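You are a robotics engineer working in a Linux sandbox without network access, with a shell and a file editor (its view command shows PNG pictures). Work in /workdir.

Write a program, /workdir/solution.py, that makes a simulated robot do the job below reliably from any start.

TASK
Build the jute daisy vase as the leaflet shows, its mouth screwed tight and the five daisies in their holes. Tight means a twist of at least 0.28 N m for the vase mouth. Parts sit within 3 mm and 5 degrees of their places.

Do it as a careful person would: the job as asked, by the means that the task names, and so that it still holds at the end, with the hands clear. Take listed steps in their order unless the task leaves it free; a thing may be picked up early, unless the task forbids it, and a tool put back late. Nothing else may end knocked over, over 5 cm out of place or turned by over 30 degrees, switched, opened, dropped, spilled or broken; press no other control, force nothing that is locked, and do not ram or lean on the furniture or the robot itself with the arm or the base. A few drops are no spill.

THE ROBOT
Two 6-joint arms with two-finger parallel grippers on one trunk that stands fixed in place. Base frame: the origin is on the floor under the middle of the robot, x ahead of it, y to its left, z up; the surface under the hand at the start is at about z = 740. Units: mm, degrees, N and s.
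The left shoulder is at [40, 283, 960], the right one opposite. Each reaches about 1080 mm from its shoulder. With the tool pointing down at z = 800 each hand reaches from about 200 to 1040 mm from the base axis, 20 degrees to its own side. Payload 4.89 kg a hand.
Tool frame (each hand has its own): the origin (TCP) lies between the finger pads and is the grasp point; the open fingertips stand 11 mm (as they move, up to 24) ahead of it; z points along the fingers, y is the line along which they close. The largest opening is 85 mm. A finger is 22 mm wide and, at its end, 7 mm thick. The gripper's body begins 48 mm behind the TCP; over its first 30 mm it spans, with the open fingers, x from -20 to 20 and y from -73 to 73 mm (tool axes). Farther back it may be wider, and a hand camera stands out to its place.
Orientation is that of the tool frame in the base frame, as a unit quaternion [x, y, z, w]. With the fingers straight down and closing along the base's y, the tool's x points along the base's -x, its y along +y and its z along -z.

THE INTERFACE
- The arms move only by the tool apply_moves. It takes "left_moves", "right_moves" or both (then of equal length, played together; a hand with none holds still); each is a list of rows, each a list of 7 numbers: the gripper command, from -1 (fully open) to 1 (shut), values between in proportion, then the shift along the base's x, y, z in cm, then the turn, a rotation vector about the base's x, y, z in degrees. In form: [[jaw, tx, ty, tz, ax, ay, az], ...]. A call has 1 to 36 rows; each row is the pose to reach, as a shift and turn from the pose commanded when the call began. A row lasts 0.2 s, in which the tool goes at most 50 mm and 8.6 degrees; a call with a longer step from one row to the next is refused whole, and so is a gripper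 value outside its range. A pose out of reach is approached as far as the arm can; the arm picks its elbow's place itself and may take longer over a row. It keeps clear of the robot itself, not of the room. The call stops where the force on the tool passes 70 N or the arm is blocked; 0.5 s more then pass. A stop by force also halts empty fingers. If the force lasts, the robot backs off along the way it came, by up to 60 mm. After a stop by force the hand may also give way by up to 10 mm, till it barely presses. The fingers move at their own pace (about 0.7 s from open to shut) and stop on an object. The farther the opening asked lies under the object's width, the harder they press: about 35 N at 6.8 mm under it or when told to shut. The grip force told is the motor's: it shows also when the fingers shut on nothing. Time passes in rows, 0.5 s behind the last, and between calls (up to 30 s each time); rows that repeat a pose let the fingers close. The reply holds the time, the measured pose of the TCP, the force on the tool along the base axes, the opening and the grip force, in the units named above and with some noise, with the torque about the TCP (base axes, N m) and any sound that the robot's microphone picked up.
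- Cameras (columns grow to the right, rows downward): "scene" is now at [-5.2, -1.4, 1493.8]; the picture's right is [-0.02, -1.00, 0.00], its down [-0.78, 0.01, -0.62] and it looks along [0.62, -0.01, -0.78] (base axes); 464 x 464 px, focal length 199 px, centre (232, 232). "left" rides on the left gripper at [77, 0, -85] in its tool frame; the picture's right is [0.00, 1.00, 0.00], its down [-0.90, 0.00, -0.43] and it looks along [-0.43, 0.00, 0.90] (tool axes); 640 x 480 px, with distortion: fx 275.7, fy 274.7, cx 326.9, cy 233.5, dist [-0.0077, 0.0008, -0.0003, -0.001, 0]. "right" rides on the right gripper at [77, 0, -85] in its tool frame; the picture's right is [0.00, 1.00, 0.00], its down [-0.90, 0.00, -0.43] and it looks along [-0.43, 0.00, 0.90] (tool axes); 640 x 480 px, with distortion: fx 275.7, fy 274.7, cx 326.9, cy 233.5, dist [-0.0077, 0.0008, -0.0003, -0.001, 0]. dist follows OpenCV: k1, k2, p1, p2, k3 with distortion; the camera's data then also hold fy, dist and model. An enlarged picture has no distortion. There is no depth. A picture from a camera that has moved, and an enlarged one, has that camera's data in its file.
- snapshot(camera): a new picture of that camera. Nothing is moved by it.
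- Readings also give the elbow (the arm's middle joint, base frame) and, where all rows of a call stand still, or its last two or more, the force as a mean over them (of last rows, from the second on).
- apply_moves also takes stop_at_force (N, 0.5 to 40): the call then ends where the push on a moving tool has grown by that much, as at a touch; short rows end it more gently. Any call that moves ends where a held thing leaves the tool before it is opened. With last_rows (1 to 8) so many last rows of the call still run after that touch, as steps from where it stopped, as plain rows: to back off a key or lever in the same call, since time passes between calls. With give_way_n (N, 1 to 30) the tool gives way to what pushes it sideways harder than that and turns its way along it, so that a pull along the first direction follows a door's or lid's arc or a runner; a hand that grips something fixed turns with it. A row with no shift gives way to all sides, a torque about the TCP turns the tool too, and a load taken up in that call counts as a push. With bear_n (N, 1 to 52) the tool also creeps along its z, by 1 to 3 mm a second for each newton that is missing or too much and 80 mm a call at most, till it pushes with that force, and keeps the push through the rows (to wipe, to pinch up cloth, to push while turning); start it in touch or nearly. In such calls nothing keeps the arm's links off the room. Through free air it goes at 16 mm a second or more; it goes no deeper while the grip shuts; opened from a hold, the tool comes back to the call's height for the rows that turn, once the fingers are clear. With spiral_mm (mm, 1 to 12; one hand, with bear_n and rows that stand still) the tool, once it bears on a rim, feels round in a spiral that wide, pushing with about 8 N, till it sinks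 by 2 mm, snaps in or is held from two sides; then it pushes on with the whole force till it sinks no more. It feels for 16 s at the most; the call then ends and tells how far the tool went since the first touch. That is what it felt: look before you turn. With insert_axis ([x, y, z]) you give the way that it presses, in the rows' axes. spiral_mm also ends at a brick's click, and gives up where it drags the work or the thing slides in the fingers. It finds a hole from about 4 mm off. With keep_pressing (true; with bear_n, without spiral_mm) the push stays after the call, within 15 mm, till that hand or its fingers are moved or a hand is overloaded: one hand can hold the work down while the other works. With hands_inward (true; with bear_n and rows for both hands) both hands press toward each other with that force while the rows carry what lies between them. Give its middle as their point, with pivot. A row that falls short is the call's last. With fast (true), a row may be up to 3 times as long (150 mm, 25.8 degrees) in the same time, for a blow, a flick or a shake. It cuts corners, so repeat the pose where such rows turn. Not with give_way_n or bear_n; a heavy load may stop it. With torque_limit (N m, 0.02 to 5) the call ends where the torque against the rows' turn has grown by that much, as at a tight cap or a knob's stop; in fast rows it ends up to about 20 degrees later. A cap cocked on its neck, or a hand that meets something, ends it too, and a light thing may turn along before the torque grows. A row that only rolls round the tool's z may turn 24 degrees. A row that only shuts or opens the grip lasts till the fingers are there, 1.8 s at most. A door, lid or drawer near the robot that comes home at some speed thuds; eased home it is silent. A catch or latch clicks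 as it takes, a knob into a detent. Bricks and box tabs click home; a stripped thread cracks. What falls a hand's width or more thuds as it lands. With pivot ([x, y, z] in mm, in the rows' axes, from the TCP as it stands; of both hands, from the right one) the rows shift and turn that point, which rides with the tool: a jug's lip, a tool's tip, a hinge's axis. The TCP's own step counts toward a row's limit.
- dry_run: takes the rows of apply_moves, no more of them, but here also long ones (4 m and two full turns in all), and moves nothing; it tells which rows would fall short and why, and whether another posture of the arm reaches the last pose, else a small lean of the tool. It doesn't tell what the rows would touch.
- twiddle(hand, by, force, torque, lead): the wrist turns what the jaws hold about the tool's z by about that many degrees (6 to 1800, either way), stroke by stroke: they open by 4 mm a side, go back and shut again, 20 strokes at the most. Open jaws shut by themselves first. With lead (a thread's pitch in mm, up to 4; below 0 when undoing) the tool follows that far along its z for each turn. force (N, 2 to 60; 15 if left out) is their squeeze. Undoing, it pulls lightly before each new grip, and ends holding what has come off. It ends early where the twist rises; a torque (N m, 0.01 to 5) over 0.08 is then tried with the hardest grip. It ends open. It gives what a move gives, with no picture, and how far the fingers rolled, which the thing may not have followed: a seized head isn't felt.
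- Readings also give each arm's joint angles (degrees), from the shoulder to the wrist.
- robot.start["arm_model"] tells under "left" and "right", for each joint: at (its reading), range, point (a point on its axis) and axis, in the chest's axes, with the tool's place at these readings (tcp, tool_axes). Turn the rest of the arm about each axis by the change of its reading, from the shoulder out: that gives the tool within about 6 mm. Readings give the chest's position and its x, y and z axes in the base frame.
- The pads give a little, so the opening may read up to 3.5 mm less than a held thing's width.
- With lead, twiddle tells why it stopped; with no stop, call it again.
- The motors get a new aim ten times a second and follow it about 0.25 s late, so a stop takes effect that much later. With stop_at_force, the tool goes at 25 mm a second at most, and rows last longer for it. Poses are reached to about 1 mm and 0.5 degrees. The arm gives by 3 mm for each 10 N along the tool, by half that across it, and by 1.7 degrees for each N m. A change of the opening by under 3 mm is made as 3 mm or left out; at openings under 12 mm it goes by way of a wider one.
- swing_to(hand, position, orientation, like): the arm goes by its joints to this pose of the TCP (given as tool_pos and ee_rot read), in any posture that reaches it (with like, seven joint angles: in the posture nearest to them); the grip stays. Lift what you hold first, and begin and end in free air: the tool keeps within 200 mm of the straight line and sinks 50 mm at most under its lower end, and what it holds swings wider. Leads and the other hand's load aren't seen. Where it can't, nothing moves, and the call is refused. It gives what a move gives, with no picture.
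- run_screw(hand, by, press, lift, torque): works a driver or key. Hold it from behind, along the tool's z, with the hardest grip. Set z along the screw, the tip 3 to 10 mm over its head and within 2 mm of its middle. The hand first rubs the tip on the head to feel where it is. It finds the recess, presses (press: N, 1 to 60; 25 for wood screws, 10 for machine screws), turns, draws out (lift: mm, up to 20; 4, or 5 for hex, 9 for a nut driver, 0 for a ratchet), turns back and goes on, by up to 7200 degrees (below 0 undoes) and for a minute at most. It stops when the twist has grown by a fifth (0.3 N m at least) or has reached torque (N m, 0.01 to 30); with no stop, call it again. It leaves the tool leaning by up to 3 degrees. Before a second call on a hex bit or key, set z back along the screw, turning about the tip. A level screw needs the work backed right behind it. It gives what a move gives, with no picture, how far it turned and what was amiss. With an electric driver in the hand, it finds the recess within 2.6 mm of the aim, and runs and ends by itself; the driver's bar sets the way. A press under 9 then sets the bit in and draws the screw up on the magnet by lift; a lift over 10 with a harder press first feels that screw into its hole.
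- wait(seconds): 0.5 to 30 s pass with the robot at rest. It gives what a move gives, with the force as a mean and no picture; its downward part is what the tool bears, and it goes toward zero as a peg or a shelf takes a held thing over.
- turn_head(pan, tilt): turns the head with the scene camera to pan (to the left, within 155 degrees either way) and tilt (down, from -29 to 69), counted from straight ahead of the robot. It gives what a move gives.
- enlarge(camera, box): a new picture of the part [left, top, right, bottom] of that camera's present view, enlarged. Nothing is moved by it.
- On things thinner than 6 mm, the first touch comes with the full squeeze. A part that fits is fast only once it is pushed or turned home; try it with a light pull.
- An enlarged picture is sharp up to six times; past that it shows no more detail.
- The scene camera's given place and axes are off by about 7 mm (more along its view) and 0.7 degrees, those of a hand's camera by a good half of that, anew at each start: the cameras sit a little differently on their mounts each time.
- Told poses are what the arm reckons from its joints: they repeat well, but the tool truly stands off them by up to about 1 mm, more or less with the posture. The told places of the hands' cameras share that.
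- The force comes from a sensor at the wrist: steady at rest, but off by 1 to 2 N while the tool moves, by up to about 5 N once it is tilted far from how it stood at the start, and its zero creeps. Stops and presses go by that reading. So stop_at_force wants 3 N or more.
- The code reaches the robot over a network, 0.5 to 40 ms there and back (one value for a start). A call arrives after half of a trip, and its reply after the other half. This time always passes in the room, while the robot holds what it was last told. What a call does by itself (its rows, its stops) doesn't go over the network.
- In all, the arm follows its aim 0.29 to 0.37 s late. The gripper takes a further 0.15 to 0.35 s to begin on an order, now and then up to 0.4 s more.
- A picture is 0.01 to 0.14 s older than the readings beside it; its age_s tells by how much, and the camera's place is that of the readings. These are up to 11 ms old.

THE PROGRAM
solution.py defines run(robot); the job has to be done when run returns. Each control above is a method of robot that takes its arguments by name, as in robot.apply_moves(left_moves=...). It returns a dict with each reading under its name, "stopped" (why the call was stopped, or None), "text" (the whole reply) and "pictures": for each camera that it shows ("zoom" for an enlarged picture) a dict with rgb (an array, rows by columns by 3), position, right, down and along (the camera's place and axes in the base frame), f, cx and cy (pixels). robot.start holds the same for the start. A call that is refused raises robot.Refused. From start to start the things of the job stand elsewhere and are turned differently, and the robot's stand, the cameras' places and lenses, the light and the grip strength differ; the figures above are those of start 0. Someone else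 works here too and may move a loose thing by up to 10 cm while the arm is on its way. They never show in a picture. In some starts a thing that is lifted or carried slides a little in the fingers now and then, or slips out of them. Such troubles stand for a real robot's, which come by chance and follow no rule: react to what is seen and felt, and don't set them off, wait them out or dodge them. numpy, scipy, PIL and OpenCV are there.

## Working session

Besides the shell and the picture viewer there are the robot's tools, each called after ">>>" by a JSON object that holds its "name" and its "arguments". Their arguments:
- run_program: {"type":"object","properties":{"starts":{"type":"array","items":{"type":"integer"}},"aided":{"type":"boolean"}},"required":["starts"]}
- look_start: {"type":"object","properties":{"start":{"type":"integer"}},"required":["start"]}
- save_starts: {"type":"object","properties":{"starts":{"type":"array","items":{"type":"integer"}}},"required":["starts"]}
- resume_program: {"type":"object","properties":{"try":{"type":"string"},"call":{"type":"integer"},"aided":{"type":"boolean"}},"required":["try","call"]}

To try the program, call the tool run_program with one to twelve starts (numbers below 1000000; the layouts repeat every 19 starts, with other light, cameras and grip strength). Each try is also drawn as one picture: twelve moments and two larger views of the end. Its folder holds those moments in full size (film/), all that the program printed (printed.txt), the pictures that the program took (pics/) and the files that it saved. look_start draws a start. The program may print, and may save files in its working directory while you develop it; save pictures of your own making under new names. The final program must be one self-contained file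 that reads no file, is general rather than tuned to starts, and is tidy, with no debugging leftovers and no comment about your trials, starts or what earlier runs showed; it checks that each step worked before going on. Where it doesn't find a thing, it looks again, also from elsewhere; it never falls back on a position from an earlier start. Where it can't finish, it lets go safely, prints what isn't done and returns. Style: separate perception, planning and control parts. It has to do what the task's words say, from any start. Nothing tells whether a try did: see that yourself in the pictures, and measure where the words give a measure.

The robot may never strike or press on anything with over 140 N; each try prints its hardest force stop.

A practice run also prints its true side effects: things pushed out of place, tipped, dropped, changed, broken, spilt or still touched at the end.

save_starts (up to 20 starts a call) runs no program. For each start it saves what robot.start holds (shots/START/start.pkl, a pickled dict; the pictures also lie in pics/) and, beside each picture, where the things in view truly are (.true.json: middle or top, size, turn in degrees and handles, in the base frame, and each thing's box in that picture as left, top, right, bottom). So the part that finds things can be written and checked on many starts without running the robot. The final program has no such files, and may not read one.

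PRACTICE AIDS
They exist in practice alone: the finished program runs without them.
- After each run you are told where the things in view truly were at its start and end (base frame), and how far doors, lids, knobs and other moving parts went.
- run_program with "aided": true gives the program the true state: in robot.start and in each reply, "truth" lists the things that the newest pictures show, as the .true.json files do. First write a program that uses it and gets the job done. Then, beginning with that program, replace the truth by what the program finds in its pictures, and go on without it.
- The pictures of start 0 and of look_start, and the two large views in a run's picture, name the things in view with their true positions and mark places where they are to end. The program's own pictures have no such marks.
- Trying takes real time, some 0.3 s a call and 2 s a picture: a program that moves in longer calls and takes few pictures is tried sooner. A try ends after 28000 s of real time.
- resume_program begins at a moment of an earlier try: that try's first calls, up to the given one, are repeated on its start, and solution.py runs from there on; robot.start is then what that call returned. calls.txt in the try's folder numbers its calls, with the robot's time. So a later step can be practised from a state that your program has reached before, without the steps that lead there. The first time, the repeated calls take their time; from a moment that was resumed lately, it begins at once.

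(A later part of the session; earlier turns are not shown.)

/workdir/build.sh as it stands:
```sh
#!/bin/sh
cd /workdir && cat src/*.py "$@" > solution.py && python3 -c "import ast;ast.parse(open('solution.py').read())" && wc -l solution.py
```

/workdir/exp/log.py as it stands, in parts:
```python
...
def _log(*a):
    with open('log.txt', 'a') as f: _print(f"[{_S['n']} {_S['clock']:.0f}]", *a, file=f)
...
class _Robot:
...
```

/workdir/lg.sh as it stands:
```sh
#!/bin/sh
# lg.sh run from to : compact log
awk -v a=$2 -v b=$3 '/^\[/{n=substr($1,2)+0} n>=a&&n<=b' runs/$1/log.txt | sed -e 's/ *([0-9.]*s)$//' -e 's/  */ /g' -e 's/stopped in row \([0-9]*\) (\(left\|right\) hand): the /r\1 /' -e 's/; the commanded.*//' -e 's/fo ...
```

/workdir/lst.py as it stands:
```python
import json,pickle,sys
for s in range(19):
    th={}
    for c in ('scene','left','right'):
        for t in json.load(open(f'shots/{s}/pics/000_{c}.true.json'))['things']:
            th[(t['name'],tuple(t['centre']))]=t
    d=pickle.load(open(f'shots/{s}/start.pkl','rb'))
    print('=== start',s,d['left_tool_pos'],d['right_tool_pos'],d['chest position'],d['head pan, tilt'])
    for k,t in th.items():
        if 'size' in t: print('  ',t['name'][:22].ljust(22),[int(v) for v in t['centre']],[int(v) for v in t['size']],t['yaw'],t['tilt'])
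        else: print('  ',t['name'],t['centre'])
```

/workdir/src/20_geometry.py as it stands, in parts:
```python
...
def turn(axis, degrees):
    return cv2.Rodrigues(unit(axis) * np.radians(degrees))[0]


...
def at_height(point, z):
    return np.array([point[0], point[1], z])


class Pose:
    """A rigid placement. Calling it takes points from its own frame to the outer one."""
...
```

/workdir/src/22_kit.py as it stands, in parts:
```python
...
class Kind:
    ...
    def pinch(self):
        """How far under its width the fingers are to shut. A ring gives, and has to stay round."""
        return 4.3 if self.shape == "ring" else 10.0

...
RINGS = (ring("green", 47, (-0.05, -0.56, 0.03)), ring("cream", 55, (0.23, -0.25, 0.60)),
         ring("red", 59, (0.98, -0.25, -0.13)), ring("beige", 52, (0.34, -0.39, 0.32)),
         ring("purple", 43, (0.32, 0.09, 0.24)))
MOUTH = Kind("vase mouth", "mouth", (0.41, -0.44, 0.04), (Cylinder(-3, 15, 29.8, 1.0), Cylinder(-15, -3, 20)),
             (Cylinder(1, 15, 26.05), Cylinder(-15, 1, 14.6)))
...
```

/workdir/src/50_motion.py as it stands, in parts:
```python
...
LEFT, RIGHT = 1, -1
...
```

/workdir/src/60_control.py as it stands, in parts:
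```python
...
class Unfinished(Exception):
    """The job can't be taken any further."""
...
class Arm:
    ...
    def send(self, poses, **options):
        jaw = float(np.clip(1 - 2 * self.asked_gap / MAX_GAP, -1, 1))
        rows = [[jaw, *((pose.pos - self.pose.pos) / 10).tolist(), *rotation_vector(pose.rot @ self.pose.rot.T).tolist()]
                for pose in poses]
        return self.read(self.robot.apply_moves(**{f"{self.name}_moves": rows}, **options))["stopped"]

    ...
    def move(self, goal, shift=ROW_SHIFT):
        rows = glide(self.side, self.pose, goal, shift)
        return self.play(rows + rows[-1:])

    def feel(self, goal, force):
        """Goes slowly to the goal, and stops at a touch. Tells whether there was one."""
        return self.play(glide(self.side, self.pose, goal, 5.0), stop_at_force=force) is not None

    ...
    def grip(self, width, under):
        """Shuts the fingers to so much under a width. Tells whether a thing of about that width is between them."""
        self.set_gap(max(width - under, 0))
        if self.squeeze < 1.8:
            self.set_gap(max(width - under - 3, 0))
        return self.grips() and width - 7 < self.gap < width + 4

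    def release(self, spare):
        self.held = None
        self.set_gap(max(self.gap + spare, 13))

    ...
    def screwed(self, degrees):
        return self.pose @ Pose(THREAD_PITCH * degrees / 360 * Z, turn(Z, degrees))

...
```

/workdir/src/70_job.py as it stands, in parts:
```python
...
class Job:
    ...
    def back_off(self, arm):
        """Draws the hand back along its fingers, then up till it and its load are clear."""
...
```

```bash
cd /workdir && cat exp/e4.py; ./lg.sh 016_start14 0 400 150 | head -50
```

```text
def tell(robot,names):
    r=robot.snapshot(camera='scene')
    for t in r['truth']:
        if any(t['name'].startswith(n) for n in names): print('   truth',t['name'],t['centre'],t['yaw'],t['tilt'])
def run(robot):
    L,Rr=Arm(robot,'left'),Arm(robot,'right')
    B=np.array([675,55,0.])
    L.take(robot.twiddle(hand='left',by=1500,force=20,torque=0.4,lead=3)); L.show('tw'); tell(robot,['vase m','vase f'])
    L.go(L.pos+[0,0,70],gap=80); L.go(B+[-40,0,990],DOWN); L.zoom(B+[0,0,890],2); L.go([450,450,1050],DOWN)
    c=np.array([570,-192,762.]); d=50; R=turn(Z,16)@DOWN
    Rr.go([c[0],c[1],930],R,gap=d+16,rest=0); Rr.go([c[0],c[1],764+tip(d)],step=25)
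    Rr.set_gap(d-8); Rr.show('grip block'); Rr.set_gap(d-8); Rr.show('grip block')
    Rr.go([c[0],c[1],950],rest=0); Rr.go(B+[-55,0,950],DOWN); Rr.zoom(Rr.pos+[25,0,-30],2);  Rr.go(B+[0,0,890+tip(d)+15+5])
    Rr.go(B+[0,0,890+tip(d)+15-20],stop_at_force=5,step=2); Rr.show('down'); tell(robot,['five'])
    Rr.go(Rr.pos,bear_n=8,spiral_mm=3,rest=3); Rr.show('spiral'); tell(robot,['five'])
    Rr.set_gap(66); Rr.go(Rr.pos+[0,0,60]); tell(robot,['five','vase']); Rr.zoom(B+[0,0,900],2)
[2 356] [724.9 -45.7 897.4] 149.44081679685408 73.2 [([725.0, -45.0, 875.0], -53.0)]
[3 380] stop: the twist at the wrist rose to the torque asked for
[3 380] >> fingers rolled: 50.0
[3 380] clock: 380.3
left_tool_pos: [726.0, -45.3, 897.2]
left_ee_rot: [-0.034, 0.999, 0.0, -0.002]
left_ft_ ['clock: 380.3', 'fingers rolled: 50.0', 'strokes: 2', 'stopped: the twist at the wrist rose to the torque asked for']
[4 380] [726. -45.3 897.2] -29.320194752595622 74.0 [([725.0, -45.0, 875.0], -113.0)]
[6 384] open [-0.03 0. 0.] [0. 0.2 0.2]
[8 386] grip True gap 58.9 of 59.6 squeeze 22.5
[8 386] shut [0.04 -0.05 0.01] [-1.1 -0.1 0.3]
[9 388] shut [0.02 -0.03 0.01] [-0.5 -0.1 0.4]
[10 389] 0 1.8 [0.05 -0.06 0.16] [0. -0.4 0.7] 
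[11 390] 1 3.7 [0.05 -0.04 0.09] [0. -0.4 0.9] 
[12 392] 2 5.4 [-0.06 -0.12 0.28] [0.2 0.2 0.6] 
[13 393] 3 7.8 [0.08 0.07 0.12] [0.5 -0.6 0.6] 
[15 394] 4 9.5 [0.01 0. 0.18] [-0.7 0.2 1.6] [([725.0, -45.0, 875.0], -122.0)]
[16 396] 5 11.4 [0.07 -0.05 0.15] [0. -0.6 -0.1] 
[17 397] 6 13.3 [0.01 -0.06 0.16] [0.1 -0.6 0.4] 
[18 398] 7 15.5 [-0.01 -0.01 0.25] [-0.3 0.4 0.9] 
[19 400] 8 17.3 [-0.08 -0.03 0.27] [0. 0.7 0.5] 
[21 401] 9 19.4 [-0.04 0.09 0.2] [-0.7 0.1 1.] [([725.0, -45.0, 874.0], -132.0)]
[22 402] 10 21.5 [-0.03 -0.07 0.23] [-0.3 0.2 0.7] 
[23 404] 11 23.1 [-0.08 -0.09 0.2] [0.4 0. 0.1] 
[24 405] 12 25.4 [-0.05 -0.24 0.31] [0.1 0. 0.7] 
[25 406] 13 27.4 [-0.02 -0.25 0.31] [0.2 0. 0.7] 
[27 408] 14 29.8 [-0.01 -0.06 0.05] [-0.4 0.1 0.4] [([725.0, -45.0, 874.0], -142.0)]
[28 410] 15 31.6 [0.01 -0.11 0.06] [-0.9 0. 0.2] 
[29 411] 16 33.6 [-0.02 0.02 0.06] [0. 0.1 0.4] 
[30 412] 17 35.6 [0.02 -0.01 0.06] [-0.3 -0.1 0.3] 
[31 414] 18 37.5 [0.04 -0.11 0.05] [-0.9 -0.5 0.6] 
[33 415] 19 39.8 [0.03 -0.06 0.06] [-0.6 -0.4 0.4] [([725.0, -45.0, 874.0], -152.0)]
[34 416] 20 41.7 [0. -0.09 0.05] [-1. -0.1 0.5] 
[35 418] 21 43.4 [-0.07 -0.05 0.24] [-0.7 0.3 0.7] 
[36 419] 22 44.0 [-0.02 -0.13 1.08] [-0.4 -0.4 1.] 
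[37 420] 23 45.9 [0.02 -0.12 0.96] [0.4 -0.5 0.6] 
[39 421] 24 48.0 [-0.04 0.01 0.94] [1.2 0.2 0.3] [([725.0, -45.0, 874.0], -156.0)]
[40 423] 25 50.3 [0.08 0.01 0.84] [0.2 -0.8 0.] 
[41 424] 26 52.3 [-0.04 -0.09 0.79] [-0.6 -0.2 0.5] 
[42 425] 27 54.5 [-0.02 -0.02 0.74] [-0.1 -0.3 0.1] 
[43 427] 28 56.5 [-0.08 -0.04 0.7] [-0.2 0.1 0.1] 
[45 428] 29 58.8 [-0.02 -0.03 0.63] [-0.2 -0.4 0.4] [([725.0, -45.0, 874.0], -156.0)]
```

```bash
cd /workdir && python3 lst.py 2>/dev/null | grep -i -E "foot|start" | head -40 | cut -c1-120; cat > exp/x4.py <<'EOF'

_ALL = STEPS
_V = {}
_plan = plan_move
def plan_move(world, step, part, sides, near=None):
    if step is not None and step.kind is MOUTH: sides = [_V['side']]
    return _plan(world, step, part, sides, near)
_stock0 = Job.take_stock
def _stock1(s):
    global STEPS
    _stock0(s)
    key = tuple(int(round(v / 50 - o)) for v, o in zip(s.world.post.pose.pos[:2], (0.5, 0.1)))
    n, side, soft = {(14, 1): (0, LEFT, 0), (14, -1): (4, LEFT, 0), (13, 1): (5, RIGHT, 0)}.get(key, (5, LEFT, 1))
    _V.update(side=side, soft=soft); _log('VARIANT', key, n, side, soft)
    STEPS = _ALL[:n] + _ALL[5:6]
Job.take_stock = _stock1
_lower0 = Job.lower
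def _lower1(s, arm, kind, tool):
    if kind is MOUTH and _V['soft']:
        arm.feel(Pose(at_height(arm.pose.pos, tool.pos[2] + 0.8), tool.rot), 6.0); return True
    return _lower0(s, arm, kind, tool)
Job.lower = _lower1
def _tighten(s, arm):
    r = arm.robot
    def yaw():
        t = r.snapshot(camera=arm.name)['truth']
        return [(x['centre'][2], x['yaw']) for x in t if x['name'].startswith(('vase m',))]
    _log('landed', yaw())
    arm.move(Pose(arm.pose.pos, arm.pose.rot @ turn(Z, -arm.roll - 150)))
    for k in range(4):
        arm.grip(59.6, 10)
        if k == 0:
            for j in range(13):
                arm.send([arm.screwed(20)] * 2); _log(round(arm.roll + 150), arm.torque[2], arm.force[2], arm.pose.pos[2], yaw())
        else:
            arm.send([arm.screwed(20 * j) for j in range(1, 14)] + [arm.screwed(260)], torque_limit=0.3)
        _log('stroke', round(arm.roll), arm.pose.pos, arm.torque, arm.force, yaw())
        arm.release(10)
        arm.move(Pose(arm.pose.pos, arm.pose.rot @ turn(Z, -arm.roll - 150)))
    arm.grip(59.6, 10); r0 = arm.roll
    for k in range(30):
        arm.send([arm.screwed(6)] * 3)
        _log(round(arm.roll - r0, 1), arm.torque[2], arm.force[2], yaw() if k % 3 == 2 else '')
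        if abs(arm.torque[2]) > 0.6: break
    for j in range(5):
        arm.send([arm.screwed(-2)] * 3); _log('   undo', round(arm.roll - r0, 1), arm.torque[2])
    _log(yaw())
    raise Unfinished('test over')
Job.tighten = _tighten
EOF
./build.sh exp/log.py exp/x4.py
```

```text
=== start 0 [517.2, 216.8, 1081.6] [696.1, -394.7, 1016.9] [0.0, -0.2, 960.0] [-1.0, 51.4]
   vase foot              [675, 55, 812] [84, 84, 126] -90.0 0
=== start 1 [526.8, 324.7, 1068.4] [697.8, -295.6, 1022.2] [0.2, 0.0, 960.0] [1.4, 44.8]
   vase foot              [725, 55, 812] [84, 84, 126] -90.0 0
=== start 2 [564.7, 207.0, 1060.3] [614.3, -268.4, 1019.7] [-0.1, -0.1, 960.1] [1.5, 34.5]
   vase foot              [775, 55, 812] [84, 84, 126] -90.0 0
=== start 3 [576.5, 167.8, 1112.2] [587.6, -422.2, 1049.3] [-0.2, -0.1, 959.8] [-11.5, 56.6]
   vase foot              [625, -45, 812] [84, 84, 126] -90.0 0
=== start 4 [580.1, 243.3, 1063.3] [595.3, -208.6, 1097.5] [-0.1, -0.1, 960.0] [8.8, 39.0]
   vase foot              [625, 105, 812] [84, 84, 126] -90.0 0
=== start 5 [599.7, 362.2, 1111.1] [543.4, -136.4, 1092.0] [0.0, -0.1, 959.9] [1.6, 43.8]
=== start 6 [542.7, 393.3, 1019.7] [608.4, -79.9, 1055.7] [-0.2, 0.0, 960.0] [6.7, 46.9]
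   vase foot              [675, 155, 812] [84, 84, 126] -90.0 0
=== start 7 [515.5, 220.1, 1029.9] [583.7, -283.4, 1098.6] [0.1, 0.1, 959.9] [2.6, 48.4]
   vase foot              [725, 5, 812] [84, 84, 126] -90.0 0
=== start 8 [497.3, 258.5, 1088.4] [678.6, -282.6, 1013.0] [0.1, -0.1, 960.1] [9.3, 42.2]
   vase foot              [775, 105, 812] [84, 84, 126] -90.0 0
=== start 9 [622.2, 282.4, 1062.7] [562.1, -254.9, 1025.2] [0.2, 0.1, 960.0] [7.8, 57.4]
   vase foot              [675, 55, 812] [84, 84, 126] -90.0 0
=== start 10 [561.4, 278.0, 1069.4] [533.6, -172.3, 1077.7] [0.0, -0.1, 960.0] [7.7, 33.7]
   vase foot              [725, 55, 812] [84, 84, 126] -90.0 0
=== start 11 [559.3, 263.2, 1021.8] [514.1, -222.4, 1092.1] [0.0, 0.2, 959.8] [4.8, 39.9]
   vase foot              [625, 55, 812] [84, 84, 126] -90.0 0
=== start 12 [662.4, 310.0, 1083.4] [535.1, -165.9, 1054.1] [0.1, 0.2, 959.9] [-2.1, 40.2]
   vase foot              [725, 105, 812] [84, 84, 126] -90.0 0
=== start 13 [550.0, 439.0, 1118.8] [550.8, -103.9, 1061.9] [0.1, -0.1, 960.0] [6.0, 44.9]
   vase foot              [775, 155, 812] [84, 84, 126] -90.0 0
=== start 14 [545.7, 127.1, 1111.1] [596.8, -323.5, 1093.9] [0.0, 0.1, 960.0] [3.8, 43.4]
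   vase foot              [725, -45, 812] [84, 84, 126] -90.0 0
=== start 15 [539.2, 154.3, 1046.3] [662.5, -305.3, 1099.0] [-0.1, -0.0, 960.0] [0.1, 47.1]
   vase foot              [725, 55, 812] [84, 84, 126] -90.0 0
=== start 16 [521.1, 206.1, 1055.4] [628.5, -270.9, 1077.3] [0.0, -0.1, 960.0] [-3.3, 49.0]
   vase foot              [625, 5, 812] [84, 84, 126] -90.0 0
=== start 17 [593.4, 334.6, 1030.3] [547.2, -122.0, 1014.1] [0.2, -0.0, 960.0] [2.9, 54.7]
   vase foot              [725, 155, 812] [84, 84, 126] -90.0 0
=== start 18 [566.2, 201.0, 1052.9] [523.8, -198.7, 1064.9] [0.1, -0.2, 959.9] [2.0, 45.0]
   vase foot              [775, 55, 812] [84, 84, 126] -90.0 0
1913 solution.py
```

>>> {"name": "run_program", "arguments": {"starts": [1,14,0,4], "aided": true}}

```text
start 1: the program ran to its end; ended at 230 s after 135 calls; force stops 0; side effects: vs mouth is still touched; picture: runs/021_start1/film.png
truly, at the start (base frame, mm): green wound ring middle [641.0, 265.0, 758.0], turned 101.0 degrees; cream wound ring middle [813.0, 134.0, 758.0], turned -165.0 degrees; red wound ring middle [783.0, 366.0, 758.0], turned -129.0 degrees; beige wound ring middle [765.0, 255.0, 758.0], turned -90.0 degrees; purple wound ring middle [742.0, 448.0, 749.0], turned -175.0 degrees; five-hole stem block middle [667.0, -188.0, 762.0], turned -23.0 degrees; short twine daisy middle [636.0, 28.0, 764.0], turned -21.0 degrees; short twine daisy middle [743.0, -91.0, 764.0], turned 175.0 degrees; middling twine daisy middle [843.0, 201.0, 753.0], turned 161.0 degrees; middling twine daisy middle [791.0, -330.0, 749.0], turned 178.0 degrees; tall twine daisy middle [868.0, -72.0, 757.0], turned -132.0 degrees; vase mouth middle [675.0, -60.0, 764.0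], turned -90.0 degrees; vase foot middle [725.0, 55.0, 812.0], turned -90.0 degrees; project board middle [725.0, 55.0, 756.0], turned -90.0 degrees
truly, at the end (base frame, mm): green wound ring middle [641.0, 265.0, 758.0], turned 101.0 degrees; cream wound ring middle [813.0, 134.0, 758.0], turned -165.0 degrees; red wound ring middle [783.0, 366.0, 758.0], turned -129.0 degrees; beige wound ring middle [765.0, 255.0, 758.0], turned -90.0 degrees; purple wound ring middle [742.0, 448.0, 749.0], turned -175.0 degrees; five-hole stem block middle [667.0, -188.0, 762.0], turned -23.0 degrees; short twine daisy middle [636.0, 28.0, 764.0], turned -21.0 degrees; short twine daisy middle [743.0, -91.0, 764.0], turned 175.0 degrees; middling twine daisy middle [842.0, 201.0, 753.0], turned 162.0 degrees; middling twine daisy middle [791.0, -330.0, 749.0], turned 178.0 degrees; tall twine daisy middle [868.0, -72.0, 757.0], turned -132.0 degrees; vase mouth middle [437.0, 529.0, 1030.0], turned -167.0 degrees; vase foot middle [438.0, 529.0, 967.0], turned 179.0 degrees
[30] vase mouth: the fingers met something on their way; looking again.
[134] Not done: test over.

start 14: the program ran to its end; ended at 303 s after 183 calls; force stops 0; side effects: vs mouth is still touched; picture: runs/021_start14/film.png
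truly, at the start (base frame, mm): green wound ring middle [681.0, 135.0, 758.0], turned -155.0 degrees; cream wound ring middle [819.0, 86.0, 758.0], turned -101.0 degrees; red wound ring middle [694.0, 255.0, 758.0], turned 145.0 degrees; beige wound ring middle [825.0, -16.0, 758.0], turned 8.0 degrees; purple wound ring middle [801.0, 258.0, 758.0], turned -23.0 degrees; five-hole stem block middle [629.0, -146.0, 762.0], turned -115.0 degrees; short twine daisy middle [725.0, -350.0, 763.0], turned -147.0 degrees; short twine daisy middle [779.0, -149.0, 780.0], turned -90.0 degrees; middling twine daisy middle [723.0, -140.0, 758.0], turned -39.0 degrees; middling twine daisy middle [830.0, -379.0, 753.0], turned -13.0 degrees; tall twine daisy middle [779.0, -245.0, 803.0], turned -90.0 degrees; vase mouth middle [635.0, -34.0, 764.0], turned -84.0 degrees; vase foot middle [725.0, -45.0, 812.0], turned -90.0 degrees
truly, at the end (base frame, mm): green wound ring middle [436.0, 532.0, 929.0], turned 95.0 degrees; cream wound ring middle [436.0, 532.0, 948.0], turned 161.0 degrees; red wound ring middle [436.0, 532.0, 967.0], turned 36.0 degrees; beige wound ring middle [436.0, 531.0, 986.0], turned -78.0 degrees; purple wound ring middle [801.0, 258.0, 758.0], turned -23.0 degrees; five-hole stem block middle [629.0, -146.0, 762.0], turned -115.0 degrees; short twine daisy middle [724.0, -350.0, 764.0], turned -147.0 degrees; short twine daisy middle [780.0, -150.0, 779.0], turned -90.0 degrees; middling twine daisy middle [721.0, -139.0, 758.0], turned -39.0 degrees; middling twine daisy middle [833.0, -379.0, 752.0], turned -13.0 degrees; tall twine daisy middle [779.0, -245.0, 803.0], turned -90.0 degrees; vase mouth middle [438.0, 530.0, 1030.0], turned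 -168.0 degrees; vase foot middle [436.0, 532.0, 966.0], turned -179.0 degrees
[182] Not done: test over.

start 0: the program ran to its end; ended at 395 s after 211 calls; force stops 0; side effects: none; picture: runs/021_start0/film.png
truly, at the start (base frame, mm): green wound ring middle [570.0, 66.0, 758.0], turned -9.0 degrees; cream wound ring middle [702.0, 185.0, 758.0], turned 89.0 degrees; red wound ring middle [595.0, 287.0, 758.0], turned -134.0 degrees; beige wound ring middle [769.0, 263.0, 758.0], turned -133.0 degrees; purple wound ring middle [750.0, 343.0, 758.0], turned -89.0 degrees; five-hole stem block middle [570.0, -192.0, 762.0], turned -164.0 degrees; short twine daisy middle [743.0, -329.0, 749.0], turned 133.0 degrees; short twine daisy middle [771.0, 28.0, 764.0], turned -154.0 degrees; middling twine daisy middle [764.0, -63.0, 788.0], turned -104.0 degrees; middling twine daisy middle [697.0, -205.0, 758.0], turned 3.0 degrees; tall twine daisy middle [729.0, -146.0, 803.0], turned -90.0 degrees; vase mouth middle [579.0, -42.0, 764.0], turned 10.0 degrees; vase foot middle [675.0, 55.0, 812.0], turned -90.0 degrees; project board middle [675.0, 55.0, 756.0], turned -90.0 degrees; light switch rocker middle [1085.0, -470.0, 1193.0], turned to 7.0 degrees (shut -7.0, open 7.0)
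truly, at the end (base frame, mm): green wound ring middle [674.0, 55.0, 774.0], turned 26.0 degrees; cream wound ring middle [675.0, 56.0, 793.0], turned 78.0 degrees; red wound ring middle [674.0, 56.0, 812.0], turned -154.0 degrees; beige wound ring middle [675.0, 55.0, 831.0], turned -165.0 degrees; purple wound ring middle [525.0, 76.0, 749.0], turned -118.0 degrees; five-hole stem block middle [570.0, -192.0, 762.0], turned -164.0 degrees; short twine daisy middle [743.0, -329.0, 749.0], turned 133.0 degrees; short twine daisy middle [771.0, 28.0, 764.0], turned -154.0 degrees; middling twine daisy middle [764.0, -63.0, 788.0], turned -104.0 degrees; middling twine daisy middle [697.0, -205.0, 758.0], turned 3.0 degrees; tall twine daisy middle [729.0, -145.0, 803.0], turned -90.0 degrees; vase mouth middle [579.0, -42.0, 764.0], turned 10.0 degrees
truly, parts that move: light switch rocker turns from -7 (shut) to 7 (open) degrees: 7 at the start, 7 to 7 on the way, 7 at the end
[40] green ring: it slipped out of the fingers; looking again.
[123] beige ring: it slipped out of the fingers; looking again.
[161] beige ring: it slipped out of the fingers; looking again.
[210] Not done: the beige ring could not be built in.

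start 4: the program ran to its end; ended at 407 s after 249 calls; force stops 0; side effects: vs mouth is still touched; picture: runs/021_start4/film.png
truly, at the start (base frame, mm): green wound ring middle [660.0, 381.0, 758.0], turned -33.0 degrees; cream wound ring middle [720.0, 201.0, 758.0], turned 122.0 degrees; red wound ring middle [547.0, 319.0, 758.0], turned -69.0 degrees; beige wound ring middle [665.0, 305.0, 758.0], turned -90.0 degrees; purple wound ring middle [538.0, 172.0, 758.0], turned -121.0 degrees; five-hole stem block middle [617.0, -251.0, 757.0], turned -102.0 degrees; short twine daisy middle [737.0, -193.0, 754.0], turned 127.0 degrees; short twine daisy middle [771.0, 221.0, 768.0], turned -101.0 degrees; middling twine daisy middle [759.0, 28.0, 753.0], turned -137.0 degrees; middling twine daisy middle [698.0, -280.0, 749.0], turned -85.0 degrees; tall twine daisy middle [623.0, -18.0, 761.0], turned 19.0 degrees; vase mouth middle [555.0, 1.0, 764.0], turned 115.0 degrees; vase foot middle [625.0, 105.0, 812.0], turned -90.0 degrees; project board middle [625.0, 105.0, 756.0], turned -90.0 degrees; vase leaflet middle [907.0, 67.0, 873.0], turned -95.0 degrees
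truly, at the end (base frame, mm): green wound ring middle [440.0, 530.0, 930.0], turned -84.0 degrees; cream wound ring middle [439.0, 531.0, 949.0], turned 89.0 degrees; red wound ring middle [439.0, 530.0, 968.0], turned -118.0 degrees; beige wound ring middle [439.0, 530.0, 987.0], turned -138.0 degrees; purple wound ring middle [439.0, 530.0, 1006.0], turned -149.0 degrees; five-hole stem block middle [617.0, -252.0, 757.0], turned -102.0 degrees; short twine daisy middle [737.0, -193.0, 754.0], turned 127.0 degrees; short twine daisy middle [771.0, 221.0, 768.0], turned -101.0 degrees; middling twine daisy middle [759.0, 28.0, 753.0], turned -137.0 degrees; middling twine daisy middle [698.0, -280.0, 749.0], turned -85.0 degrees; tall twine daisy middle [623.0, -18.0, 761.0], turned 19.0 degrees; vase mouth middle [438.0, 530.0, 1030.0], turned 38.0 degrees; vase foot middle [439.0, 530.0, 967.0], turned -111.0 degrees
[92] beige ring: the fingers did not close on it; looking again.
[248] Not done: test over.
```

```bash
cd /workdir && for s in 1 14 4; do echo == $s; grep -A200 -E "landed" runs/021_start$s/log.txt | grep -v "grip True" | sed -e 's/^\[[0-9 ]*\] *//' -e 's/  */ /g' | awk '{printf "%s | ", $0} END{print ""}' | cut -c1-2300; grep -B6 "landed" runs/021_start$s/log.txt | cut -c1-200; done
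```

```text
== 1
landed [(884.0, -80.0)] | 20 0.05 2.7 902.8 [(884.0, -100.0)] | 40 0.03 2.5 902.7 [(884.0, -120.0)] | 60 0.03 2.9 902.6 [(884.0, -140.0)] | 80 0.03 3.2 902.4 [(883.0, -160.0)] | 100 0.05 2.8 902.4 [(883.0, 180.0)] | 120 0.03 3.0 902.2 [(883.0, 160.0)] | 140 0.04 3.0 902.2 [(883.0, 140.0)] | 160 0.05 3.7 902.0 [(883.0, 120.0)] | 180 0.03 2.4 901.9 [(883.0, 100.0)] | 200 0.04 3.8 901.8 [(883.0, 80.0)] | 220 0.02 3.4 901.4 [(882.0, 60.0)] | 240 0.05 6.4 901.2 [(882.0, 40.0)] | 260 0.04 5.3 901.1 [(882.0, 20.0)] | stroke 110 [723.9 55.5 901.1] [0.2 0.31 0.04] [-0.5 -0.1 5.3] [(882.0, 20.0)] | stroke 110 [724. 54.8 898.1] [-0.01 -0.32 0.01] [ 1.7 -0.7 1.3] [(880.0, 120.0)] | stroke 110 [724.4 55.6 896. ] [ 0.26 -0.01 0.02] [1.8 0.6 2.7] [(877.0, -139.0)] | stroke 110 [723.6 55.5 893.7] [0.23 0.13 0.04] [ 0. -0.1 2. ] [(876.0, -40.0)] | 5.6 0.05 0.1  | 11.5 0.02 2.9  | 17.4 0.11 0.0 [(875.0, -57.0)] | 23.4 0.19 0.0  | 29.3 0.22 0.1  | 35.2 0.33 -0.4 [(875.0, -75.0)] | 40.9 0.37 -0.1  | 45.3 1.36 0.9  | undo 45.1 0.59 | undo 44.1 -0.09 | undo 42.7 -0.37 | undo 40.5 -0.36 | undo 38.2 -0.37 | [(875.0, -75.0)] | PRINT Not done: test over. | 
[56 117]   feel False left [-0.31 -0.36  0.09] F [-0.4 -0.2 -0.1]
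[58 120]   grip True gap 60.2 of 59.6 squeeze 33.8
[61 124]   fit_base left post shift [-0.8   0.06  0.  ] score 0.66 (0.0s)
[61 124]   fit_held vase mouth at [774.71  48.5  904.48] tilt 0.3 score 0.95 err [-0.29  0.5  -0.52] true tilt 0 yaw -80.0 slid [-0.46  0.24  0.4 ] turned [-0.11 -0.32  0.  ] (0.1s)
[63 127]   feel False left [0.36 0.08 0.37] F [-0.1 -0.3  0.1]
[64 128]   feel False left [-0.1   0.    1.77] F [ 0.1 -0.1  4.6]
[66 130] landed [(884.0, -80.0)]
== 14
landed [(884.0, -84.0)] | 20 0.03 0.2 904.0 [(884.0, -104.0)] | 40 0.04 0.7 903.8 [(884.0, -124.0)] | 60 0.03 0.2 903.6 [(883.0, -144.0)] | 80 0.04 2.5 903.5 [(883.0, -164.0)] | 100 0.02 2.9 903.4 [(883.0, 176.0)] | 120 0.05 3.2 903.3 [(883.0, 156.0)] | 140 0.05 3.3 902.9 [(883.0, 136.0)] | 160 0.05 3.1 902.6 [(883.0, 116.0)] | 180 0.05 3.0 902.5 [(883.0, 96.0)] | 200 0.04 3.7 902.5 [(882.0, 76.0)] | 220 0.05 3.5 902.2 [(882.0, 56.0)] | 240 0.04 3.3 902.0 [(882.0, 36.0)] | 260 0.04 3.1 901.8 [(882.0, 16.0)] | stroke 110 [723.9 -45.7 901.8] [ 0. -0.07 0.04] [0.6 0.2 3.1] [(882.0, 16.0)] | stroke 110 [723.9 -45.9 899.3] [-0.05 -0.32 0.04] [-0.3 0.5 0.8] [(880.0, 116.0)] | stroke 110 [723.8 -45.5 897.1] [-0.16 -0.27 0.03] [ 1.8 -0.9 0.6] [(877.0, -144.0)] | stroke 110 [723.8 -45.9 895.2] [-0.18 -0.36 0.05] [ 2.2 -0.2 2.5] [(875.0, -45.0)] | 5.9 0.04 0.2  | 12.0 0.04 0.3  | 17.8 0.15 0.4 [(875.0, -63.0)] | 23.7 0.23 0.3  | 29.5 0.28 0.6  | 35.4 0.38 0.7 [(875.0, -80.0)] | 41.3 0.64 0.4  | undo 40.1 0.04 | undo 38.4 -0.38 | undo 36.7 -0.37 | undo 34.8 -0.36 | undo 32.7 -0.38 | [(875.0, -77.0)] | PRINT Not done: test over. | 
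[107 192]   grip True gap 59.6 of 59.6 squeeze 25.1
[110 197]   fit_base left post shift [-0.07 -0.45  0.  ] score 0.65 (0.0s)
[110 197]   fit_held vase mouth at [773.11 -45.73 905.08] tilt 0.0 score 0.90 err [ 0.11 -0.73  0.08] true tilt 0 yaw -84.0 slid [ 0.03 -0.33 -0.26] turned [-0.11  0.01  0.  ] (0.1s)
[112 200]   feel False left [-0.04  0.03  0.28] F [-0.9 -0.2  0. ]
[113 201]    stop: stopped in row 3 (left hand): the force on the tool changed by as much as was asked; the commanded pose now lies on the row's line, as far along as th
[113 201]   feel True left [0.2  0.1  2.18] F [-0.2  0.2  0.9]
[115 202] landed [(884.0, -84.0)]
== 4
landed [(884.0, 125.0)] | 20 0.04 2.6 905.5 [(884.0, 105.0)] | 40 0.02 3.0 905.2 [(884.0, 85.0)] | 60 0.04 0.9 905.1 [(884.0, 65.0)] | 80 0.06 2.7 904.9 [(883.0, 45.0)] | 100 0.02 2.8 904.7 [(883.0, 25.0)] | 120 0.05 2.5 904.6 [(883.0, 5.0)] | 140 0.06 3.1 904.6 [(883.0, -15.0)] | 160 0.06 3.2 904.5 [(883.0, -35.0)] | 180 0.05 4.1 904.6 [(883.0, -55.0)] | 200 0.06 4.2 904.4 [(883.0, -75.0)] | 220 0.05 4.3 904.3 [(883.0, -95.0)] | 240 0.06 4.1 904.1 [(883.0, -115.0)] | 260 0.05 5.9 903.9 [(882.0, -135.0)] | stroke 110 [623.6 106.3 903.9] [0.54 0.71 0.05] [-1.7 0.5 5.9] [(882.0, -135.0)] | stroke 110 [624.1 105.4 900.9] [ 0.03 -0.09 0.05] [-0.7 -1.1 2.5] [(880.0, -35.0)] | stroke 110 [624.9 106.1 899.1] [ 0.23 -0.07 0.04] [0. 0.3 3.2] [(878.0, 65.0)] | stroke 110 [624.5 105.3 896.4] [0.04 0.04 0.05] [ 0.4 -0.9 3.3] [(875.0, 165.0)] | 5.7 0.04 0.1  | 12.2 0.05 0.2  | 17.9 0.05 0.0 [(875.0, 147.0)] | 24.1 0.04 0.0  | 30.0 0.05 0.2  | 36.0 0.08 0.4 [(875.0, 129.0)] | 41.8 0.1 0.3  | 47.6 0.29 0.4  | 53.8 0.18 0.1 [(875.0, 111.0)] | 59.6 0.19 0.2  | 65.8 0.13 0.5  | 71.9 0.11 1.9 [(875.0, 94.0)] | 77.6 0.14 0.5  | 82.9 0.5 0.5  | 89.4 0.24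 0.5 [(875.0, 76.0)] | 95.1 0.44 0.0  | 101.6 0.11 1.9  | 107.0 0.47 0.1 [(875.0, 62.0)] | 113.5 0.22 0.2  | 118.0 1.15 1.6  | undo 117.8 0.14 | undo 116.5 -0.13 | undo 114.2 -0.14 | undo 112.3 -0.11 | undo 110.5 -0.27 | [(875.0, 60.0)] | PRINT Not done: test over. | 
[154 280]   feel False left [ 0.14 -0.39  0.21] F [ 0.4 -0.4  0.6]
[156 282]   grip True gap 59.5 of 59.6 squeeze 31.3
[159 286]   fit_base left post shift [ 0.1  -0.26  0.  ] score 0.48 (0.0s)
[159 286]   fit_held vase mouth at [656.19  67.56 905.71] tilt 0.2 score 0.90 err [-0.81 -0.44 -0.29] true tilt 0 yaw 125.0 slid [-0.09 -0.22 -0.26] turned [-0.14 -0.44 -0.  ] (0.1s)
[161 290]   feel False left [-0.61  0.35  0.21] F [ 0.5 -0.2  0.5]
[162 291]   feel False left [ 0.5   0.2  -0.09] F [0.3 0.3 0.4]
[164 292] landed [(884.0, 125.0)]
```

```bash
cd /workdir && ./lg.sh 021_start0 20 211 190 | grep -v -E "^ +(stem|vase|middling|tall|short|cream|red|green)" | cut -c1-190 | head -120
```

```text
[22 35] find_parts 
 beige ring at [769.91 263.11 757.93] tilt 1.4 score 0.81 err [0.91 0.11 -0.07] tt 0 yaw -133.0
 purple ring at [751.01 343.16 757.62] tilt 0.5 score 0.75 err [1.01 0.16 -0.38] tt 0 yaw -89.0
[22 35] VARIANT (13, 1) 5 -1 0
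[22 35] STEP green ring
[22 35] plan_move green ring side -1 builds True slant 0 lean 1 w 47.0 cost 0.9
[26 58] refit green ring at [570.49 66.35 758.63] tilt 0.3 score 0.86 err [0.49 0.35 0.63] tt 0 yaw -9.0 moved 1.0
[26 58] plan_move green ring side -1 builds True slant 0 lean 0 w 47.0 cost 0.8
[29 64] feel False left [-0.65 -0.13 0.13] F [-0.2 0.7 -0.2]
[30 65] grip True gap 43.2 of 47.0 squeeze 2.8
[33 69] fit_base right post shift [-0.85 -0.12 0.] score 0.81
[33 69] fit_held green ring at [712.55 77.91 898.66] tilt 1.5 score 0.78 err [-0.45 0.91 -0.34] tt 1 yaw -18.0 slid [0.22 0.51 -0.23] turned [1.47 0.63 0.01]
[35 72] feel False left [0.5 0.01 0.18] F [-0.5 0.5 0.]
[36 74] stop: r7 held thing left the tool
[38 77] stop: r4 force
[38 77] feel True left [-0.3 0.4 50.08] F [-0.8 0.8 -1.1]
[39 93] stop: stopped in row 4 (right hand): it sank and bears again, or is held from two sides
[39 93] >> the right tool went since the first touch: [-2.3, 0.8, -2.7]
[40 94] PRINT green ring: it slipped out of the fingers; looking again.
[42 97] STEP green ring
[43 100] >> heard: thud
[59 125] find_parts 
 beige ring at [770.19 263.01 757.52] tilt 1.3 score 0.82 err [1.19 0.01 -0.48] tt 0 yaw -133.0
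 purple ring at [750.97 343.13 757.5] tilt 0.4 score 0.76 err [0.97 0.13 -0.5] tt 0 yaw -89.0
[59 125] plan_move green ring side -1 builds True slant 0 lean 2 w 47.0 cost 0.9
[64 139] refit green ring at [666.24 -54.36 758.51] tilt 0.6 score 0.83 err [0.24 0.64 0.51] tt 0 yaw 14.0 moved 0.8
[64 139] plan_move green ring side -1 builds True slant 0 lean 1 w 47.0 cost 0.9
[67 144] feel False left [-0.2 -0.5 -0.25] F [-0.1 0.5 -0.3]
[69 147] grip True gap 43.7 of 47.0 squeeze 3.6
[72 151] fit_base right post shift [-0.23 0.68 0.] score 0.81
[72 151] fit_held green ring at [703.34 88.41 899.02] tilt 1.5 score 0.74 err [0.34 0.41 0.02] tt 1 yaw 24.0 slid [-0.01 -0.66 0.5] turned [1.5 0.88 -0.01]
[74 154] feel False left [0.28 0.21 0.22] F [-0.3 0.3 -0.3]
[75 158] feel False left [-0.2 -0.4 0.02] F [-0.6 0.4 0.1]
[78 161] fit_built green ring at [674.99 55.78 773.87] tilt 0.1 score 0.94 err [0.99 0.78 -0.13] tt 0 yaw 26.0 off [0.16 -0.38 -0.13]
[78 161] STEP cream ring
[78 161] plan_move cream ring side 1 builds True slant 0 lean 2 w 55.0 cost 0.8
[83 172] refit cream ring at [702.6 185.18 757.79] tilt 0.3 score 0.84 err [0.6 0.18 -0.21] tt 0 yaw 89.0 moved 1.4
[83 172] plan_move cream ring side 1 builds True slant 0 lean 0 w 55.0 cost 0.9
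[86 177] feel False left [0.52 -0.07 0.12] F [1. -0.1 0.4]
[87 178] grip True gap 51.1 of 55.0 squeeze 3.1
[90 183] fit_base left post shift [-0.34 0.05 0.] score 0.70
[90 183] fit_held cream ring at [715.7 33.08 898.95] tilt 0.6 score 0.78 err [0.7 0.08 -1.05] tt 0 yaw 78.0 slid [0.4 0.57 0.14] turned [0.34 0.19 0.]
[92 186] feel False left [0.16 0.08 0.95] F [0.8 0.9 -0.3]
[93 190] feel False left [-0.1 -0.1 0.25] F [0.5 0.4 -0.3]
[96 192] fit_built cream ring at [674.35 56.56 795.21] tilt 0.2 score 0.89 err [-0.65 0.56 2.21] tt 0 yaw 78.0 off [-0.14 0.34 2.21]
[96 192] STEP red ring
[96 192] plan_move red ring side 1 builds True slant 0 lean 1 w 59.0 cost 1.0
[100 197] refit red ring at [595.38 287.26 757.84] tilt 0.6 score 0.91 err [0.38 0.26 -0.16] tt 0 yaw -134.0 moved 0.9
[100 197] plan_move red ring side 1 builds True slant 0 lean 1 w 59.0 cost 0.9
[103 202] feel False left [-0.04 -0.49 -0.32] F [0.5 -0.5 -0.5]
[104 204] stop: r2 held thing left the tool
[105 206] grip True gap 55.7 of 59.0 squeeze 2.6
[108 211] fit_base left post shift [0.23 0.16 0.] score 0.67
[108 211] fit_held red ring at [706.19 17.67 898.96] tilt 0.8 score 0.87 err [0.19 -0.33 -1.04] tt 1 yaw -155.0 slid [0.21 -0.48 0.28] turned [-0.63 -0.53 0.]
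[110 214] feel False left [0.15 0.19 0.26] F [0. 0.3 -0.4]
[111 218] feel False left [-0.2 -0.1 0.06] F [0. -0.7 -1.3]
[114 220] fit_built red ring at [674.85 56.39 811.6] tilt 0.1 score 0.99 err [0.85 0.39 -0.4] tt 0 yaw -155.0 off [0.14 0.01 -0.4]
[114 220] STEP beige ring
[114 220] plan_move beige ring side 1 builds True slant 0 lean 1 w 52.0 cost 0.9
[118 227] refit beige ring at [769.61 262.9 757.75] tilt 0.7 score 0.90 err [0.61 -0.1 -0.25] tt 0 yaw -133.0 moved 0.6
[118 227] plan_move beige ring side 1 builds True slant 0 lean 1 w 52.0 cost 1.0
[121 233] feel False left [-0.07 -0.31 0.14] F [0.3 -0.3 -0.3]
[122 234] grip True gap 48.5 of 52.0 squeeze 3.9
[123 236] PRINT beige ring: it slipped out of the fingers; looking again.
[124 237] STEP beige ring
[141 268] find_parts 
 beige ring at [765.69 269.11 757.68] tilt 1.5 score 0.79 err [0.69 0.11 -0.32] tt 0 yaw -140.0
 purple ring at [751.04 343.45 757.5] tilt 0.3 score 0.77 err [1.04 0.45 -0.5] tt 0 yaw -89.0
[141 268] plan_move beige ring side 1 builds True slant 0 lean 2 w 52.0 cost 1.0
[146 280] refit beige ring at [765.33 268.58 758.17] tilt 0.3 score 0.88 err [0.33 -0.42 0.17] tt 0 yaw -140.0 moved 0.8
[146 280] plan_move beige ring side 1 builds True slant 0 lean 0 w 52.0 cost 1.0
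[149 285] feel False left [-0.07 -0.44 0.12] F [-0.9 0.5 -0.1]
[151 288] grip True gap 48.7 of 52.0 squeeze 2.7
[154 292] fit_base left post shift [0.22 -1.02 0.] score 0.67
[154 292] fit_held beige ring at [699. 96.59 897.8] tilt 0.5 score 0.84 err [1. 0.59 -1.2] tt 0 yaw -160.0 slid [-0.79 -0.77 1.17] turned [-0.5 0.3 -0.]
[156 294] feel False left [0.05 0.12 0.22] F [-0.1 -0.5 -0.1]
[157 298] stop: r12 force
[157 298] feel True left [0.1 -0.1 7.92] F [-0.1 0.6 -0.9]
[158 298] stop: r2 held thing left the tool
[159 300] stop: r3 held thing left the tool
[160 301] stop: r4 held thing left the tool
[160 301] >> the left tool went since the first touch: [-0.1, 0.0, 0.0]
[161 303] PRINT beige ring: it slipped out of the fingers; looking again.
[163 305] STEP beige ring
[180 335] find_parts 
 purple ring at [750.77 343.14 757.67] tilt 0.7 score 0.77 err [0.77 0.14 -0.33] tt 0 yaw -89.0
[197 368] find_parts 
 beige ring at [579.39 -40.89 758.33] tilt 2.6 score 0.36 err [-95.61 -95.89 -72.67] tt 0 yaw -165.0
[197 368] plan_move None
[197 368] plan_move None
[197 368] plan_move purple ring side 1 builds False slant 0 lean 1 w 43.0 cost 1.0
[201 376] refit purple ring at [750.31 343.09 758.14] tilt 0.3 score 0.85 err [0.31 0.09 0.14] tt 0 yaw -89.0 moved 0.7
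[201 376] plan_move purple ring side 1 builds False slant 0 lean 0 w 43.0 cost 0.9
[204 381] feel False left [-0.2 0.32 -0.63] F [0.8 0. -0.2]
[205 382] grip True gap 39.6 of 43.0 squeeze 3.8
[208 389] feel False left [-0.08 0.16 0.24] F [0.6 0.5 -0.2]
[210 392] PRINT Not done: the beige ring could not be built in.
```

```bash
cd /workdir && for r in 017_start1 018_start1; do echo == $r; grep -v "grip True" runs/$r/log.txt | sed -e 's/^\[[0-9 ]*\] *//' -e 's/  */ /g' -e 's/stopped in row [0-9]* (left hand): the//' -e 's/; the commanded.*//' | awk '{printf "%s | ", $0} END{print ""}' | cut -c1-5000; done
```

```text
== 017_start1
[724.2 55.9 897.4] 149.4989750618389 73.3 [([724.0, 56.0, 850.0], 156.0), ([724.0, 56.0, 875.0], -46.0)] | stop: the twist at the wrist rose to the torque asked for | >> fingers rolled: 104.0 | ['clock: 408.1', 'fingers rolled: 104.0', 'strokes: 3', 'stopped: the twist at the wrist rose to the torque asked for'] | [724.6 55.2 896.7] 35.67883733018305 73.6 [([724.0, 55.0, 850.0], 154.0), ([725.0, 55.0, 875.0], -149.0)] | shut [ 0.13 0.24 -0.03] [-0.6 -0.5 2.8] | stop:  torque grew by the amount asked | slow 3.5 [-0.02 -0.02 -0.03] | still [-0.02 -0.08 -0.03] [([725.0, 55.0, 850.0], 152.0), ([725.0, 55.0, 874.0], -152.0)] | regrip [ 0.1 0.27 -0.04] [([725.0, 55.0, 850.0], 152.0), ([725.0, 55.0, 874.0], -152.0)] | undo 2.9 [-0.04 -0.06 -0.03] | undo 2.6 [-0.02 -0.04 -0.02] | undo 2.1 [-0.07 -0.06 -0.01] | undo 1.5 [-0.09 -0.06 -0.01] | undo 1.0 [-0.02 0. -0.07] | undo 0.8 [ 0. -0.02 -0.1 ] | undo 0.4 [-0.04 -0.07 -0.16] | undo -0.3 [-0.02 -0.02 -0.23] | undo -0.6 [ 0. -0.08 -0.15] | undo -1.4 [-0.02 -0.03 -0.26] | [([725.0, 55.0, 850.0], 156.0), ([725.0, 55.0, 874.0], -147.0)] | hard -0.1 [ 0.05 -0.12 0.09] | hard 1.5 [ 0. -0.04 0.03] | hard 2.2 [0.01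 0.09 0.42] | hard 3.5 [-0.03 0.03 0.49] | hard 5.2 [-0.03 0.04 0.3 ] | hard 6.9 [ 0. -0.06 0.3 ] | hard 8.4 [0. 0.03 0.35] | hard 9.8 [0.03 0.01 0.41] | hard 11.4 [-0.08 0.04 0.32] | hard 13.3 [0.02 0.05 0.24] | hard 14.4 [0.04 0.06 0.16] | hard 16.0 [0.03 0.06 0.24] | hard 17.1 [-0.02 0.1 0.4 ] | hard 17.3 [0.04 0.13 1.09] | hard 17.9 [-0.05 0.04 1.68] | hard 20.3 [-0.04 0.04 1.26] | [([725.0, 55.0, 850.0], 150.0), ([725.0, 55.0, 874.0], -166.0)] | 
== 018_start1
stop: the twist at the wrist rose to the torque asked for | >> fingers rolled: 105.0 | [724.1 55.4 897. ] 21.074842442596278 73.3 [([724.0, 55.0, 850.0], 155.0), ([725.0, 55.0, 875.0], -139.0)] | stop:  torque grew by the amount asked | 2.6 [0. 0.01 0.04] | 2.9 [-0.02 0.02 0.2 ] | 3.6 [0. 0.01 0.28] | 4.4 [-0.04 -0.02 0.27] | 5.1 [-0.03 0.08 0.24] | stop:  torque grew by the amount asked | 9.7 [0.02 0. 0.09] | 9.7 [-0.06 -0.04 0.55] | 9.8 [ 0.11 -0.05 0.81] | wind_up 0.81 | borne 0.8097604573432887 [([725.0, 55.0, 850.0], 151.0), ([725.0, 55.0, 874.0], -149.0)] | 11.3 [ 0.07 0.01 -0.01] | 11.3 [ 0.08 0.04 -0.01] | 11.3 [ 0.05 -0.05 0. ] | regrip [ 0.05 -0.05 0. ] [([725.0, 55.0, 850.0], 151.0), ([725.0, 55.0, 874.0], -149.0)] | 10.9 [-0.09 -0.04 -0.05] | 10.4 [ 0. -0.05 -0.04] | 10.0 [-0.03 -0.08 -0.05] | 9.6 [ 0. -0.09 -0.05] | 8.8 [-0.07 -0.17 -0.04] | 8.5 [-0.03 -0.16 -0.11] | 8.3 [-0.01 -0.08 -0.15] | 7.6 [-0.03 -0.2 -0.18] | 7.1 [-0.04 -0.06 -0.1 ] | 6.8 [-0.04 -0.07 -0.2 ] | 5.9 [ 0.08 -0.04 -0.13] | 5.7 [ 0.02 -0.05 -0.15] | 5.2 [ 0.04 -0.01 -0.19] | 4.6 [ 0.04 -0.05 -0.22] | [([725.0, 55.0, 850.0], 156.0), ([725.0, 55.0, 874.0], -143.0)] | 
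```

```bash
cd /workdir
cat >> exp/x4.py <<'EOF'
EOF
sed -e "s/STEPS = _ALL\[:n\] + _ALL\[5:6\]/order = {(14, 1): (0, 1, 2, 4, 3), (14, -1): (1, 0, 2, 3, 4)}[key]; _V.update(side=LEFT, soft=0); STEPS = tuple(replace(_ALL[k], kind=RINGS[j]) for k, j in enumerate(order)) + _ALL[5:6]/" -e "s/if k == 0:/if k == 9:/" -e "s/    raise Unfinished('test over')/    arm.release(10); s.back_off(arm); raise Unfinished('test over')/" exp/x4.py > exp/x5.py
cat >> exp/x5.py <<'EOF'
_run1 = run
def run(robot):
    if robot.start['clock'] < 1: return _run1(robot)
    r = _Robot(robot); r.start = r.wait(seconds=0.5)
    arm = Arm(r, LEFT); arm.asked_gap = arm.gap
    def yaw():
        t = r.snapshot(camera=arm.name)['truth']
        return [(x['centre'][2], x['yaw'], x['tilt']) for x in t if x['name'].startswith(('vase m', 'vase f', 'purple'))]
    _log(yaw())
    for rnd in range(3):
        arm.move(Pose(arm.pose.pos - 0.5 * Z, arm.pose.rot @ turn(Z, -arm.roll - 150)))
        arm.grip(59.6, 10)
        for k in range(8):
            if arm.roll > 100: break
            st = arm.send([arm.screwed(2 * j) for j in range(1, 31)], torque_limit=0.8)
            arm.send([arm.pose] * 3); t0 = arm.torque[2]; y = yaw()
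            arm.send([arm.screwed(-3)] * 3); t1 = arm.torque[2]
            arm.send([arm.screwed(-5)] * 3); t2 = arm.torque[2]
            _log('wiggle', bool(st), round(arm.roll), t0, y, 'undo', t1, t2, 'Fz', arm.force[2])
        arm.release(10)
    _log(yaw())
EOF
sed -i 's/return 4.3 if self.shape == "ring" else 10.0/return 5.0 if self.shape == "ring" else 10.0/' src/22_kit.py; ./build.sh exp/log.py exp/x5.py
```

```text
1934 solution.py
```

>>> {"name": "resume_program", "arguments": {"try": "015_start1", "call": 166, "aided": true}}

```text
start 1: the program ran to its end; ended at 556 s after 136 calls; force stops 0; side effects: none; picture: runs/022_start1/film.png
truly, at the start (base frame, mm): green wound ring middle [641.0, 265.0, 758.0], turned 101.0 degrees; cream wound ring middle [813.0, 134.0, 758.0], turned -165.0 degrees; red wound ring middle [783.0, 366.0, 758.0], turned -129.0 degrees; beige wound ring middle [765.0, 255.0, 758.0], turned -90.0 degrees; purple wound ring middle [742.0, 448.0, 749.0], turned -175.0 degrees; five-hole stem block middle [667.0, -188.0, 762.0], turned -23.0 degrees; short twine daisy middle [636.0, 28.0, 764.0], turned -21.0 degrees; short twine daisy middle [743.0, -91.0, 764.0], turned 175.0 degrees; middling twine daisy middle [843.0, 201.0, 753.0], turned 161.0 degrees; middling twine daisy middle [791.0, -330.0, 749.0], turned 178.0 degrees; tall twine daisy middle [868.0, -72.0, 757.0], turned -132.0 degrees; vase mouth middle [675.0, -60.0, 764.0], turned -90.0 degrees; vase foot middle [725.0, 55.0, 812.0], turned -90.0 degrees; project board middle [725.0, 55.0, 756.0], turned -90.0 degrees
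truly, at the end (base frame, mm): green wound ring middle [726.0, 55.0, 774.0], turned 81.0 degrees; cream wound ring middle [725.0, 55.0, 793.0], turned -149.0 degrees; red wound ring middle [725.0, 56.0, 812.0], turned -141.0 degrees; beige wound ring middle [726.0, 55.0, 831.0], turned -104.0 degrees; purple wound ring middle [725.0, 56.0, 850.0], turned 153.0 degrees; five-hole stem block middle [667.0, -188.0, 762.0], turned -23.0 degrees; short twine daisy middle [636.0, 28.0, 764.0], turned -21.0 degrees; short twine daisy middle [743.0, -91.0, 764.0], turned 175.0 degrees; middling twine daisy middle [844.0, 200.0, 753.0], turned 161.0 degrees; middling twine daisy middle [791.0, -330.0, 749.0], turned 178.0 degrees; tall twine daisy middle [868.0, -72.0, 757.0], turned -132.0 degrees; vase mouth middle [725.0, 55.0, 875.0], turned -136.0 degrees; vase foot middle [725.0, 55.0, 812.0], turned -89.0 degrees; project board middle [725.0, 55.0, 756.0], turned -90.0 degrees; vase leaflet middle [1011.0, 99.0, 873.0], turned -88.0 degrees
```

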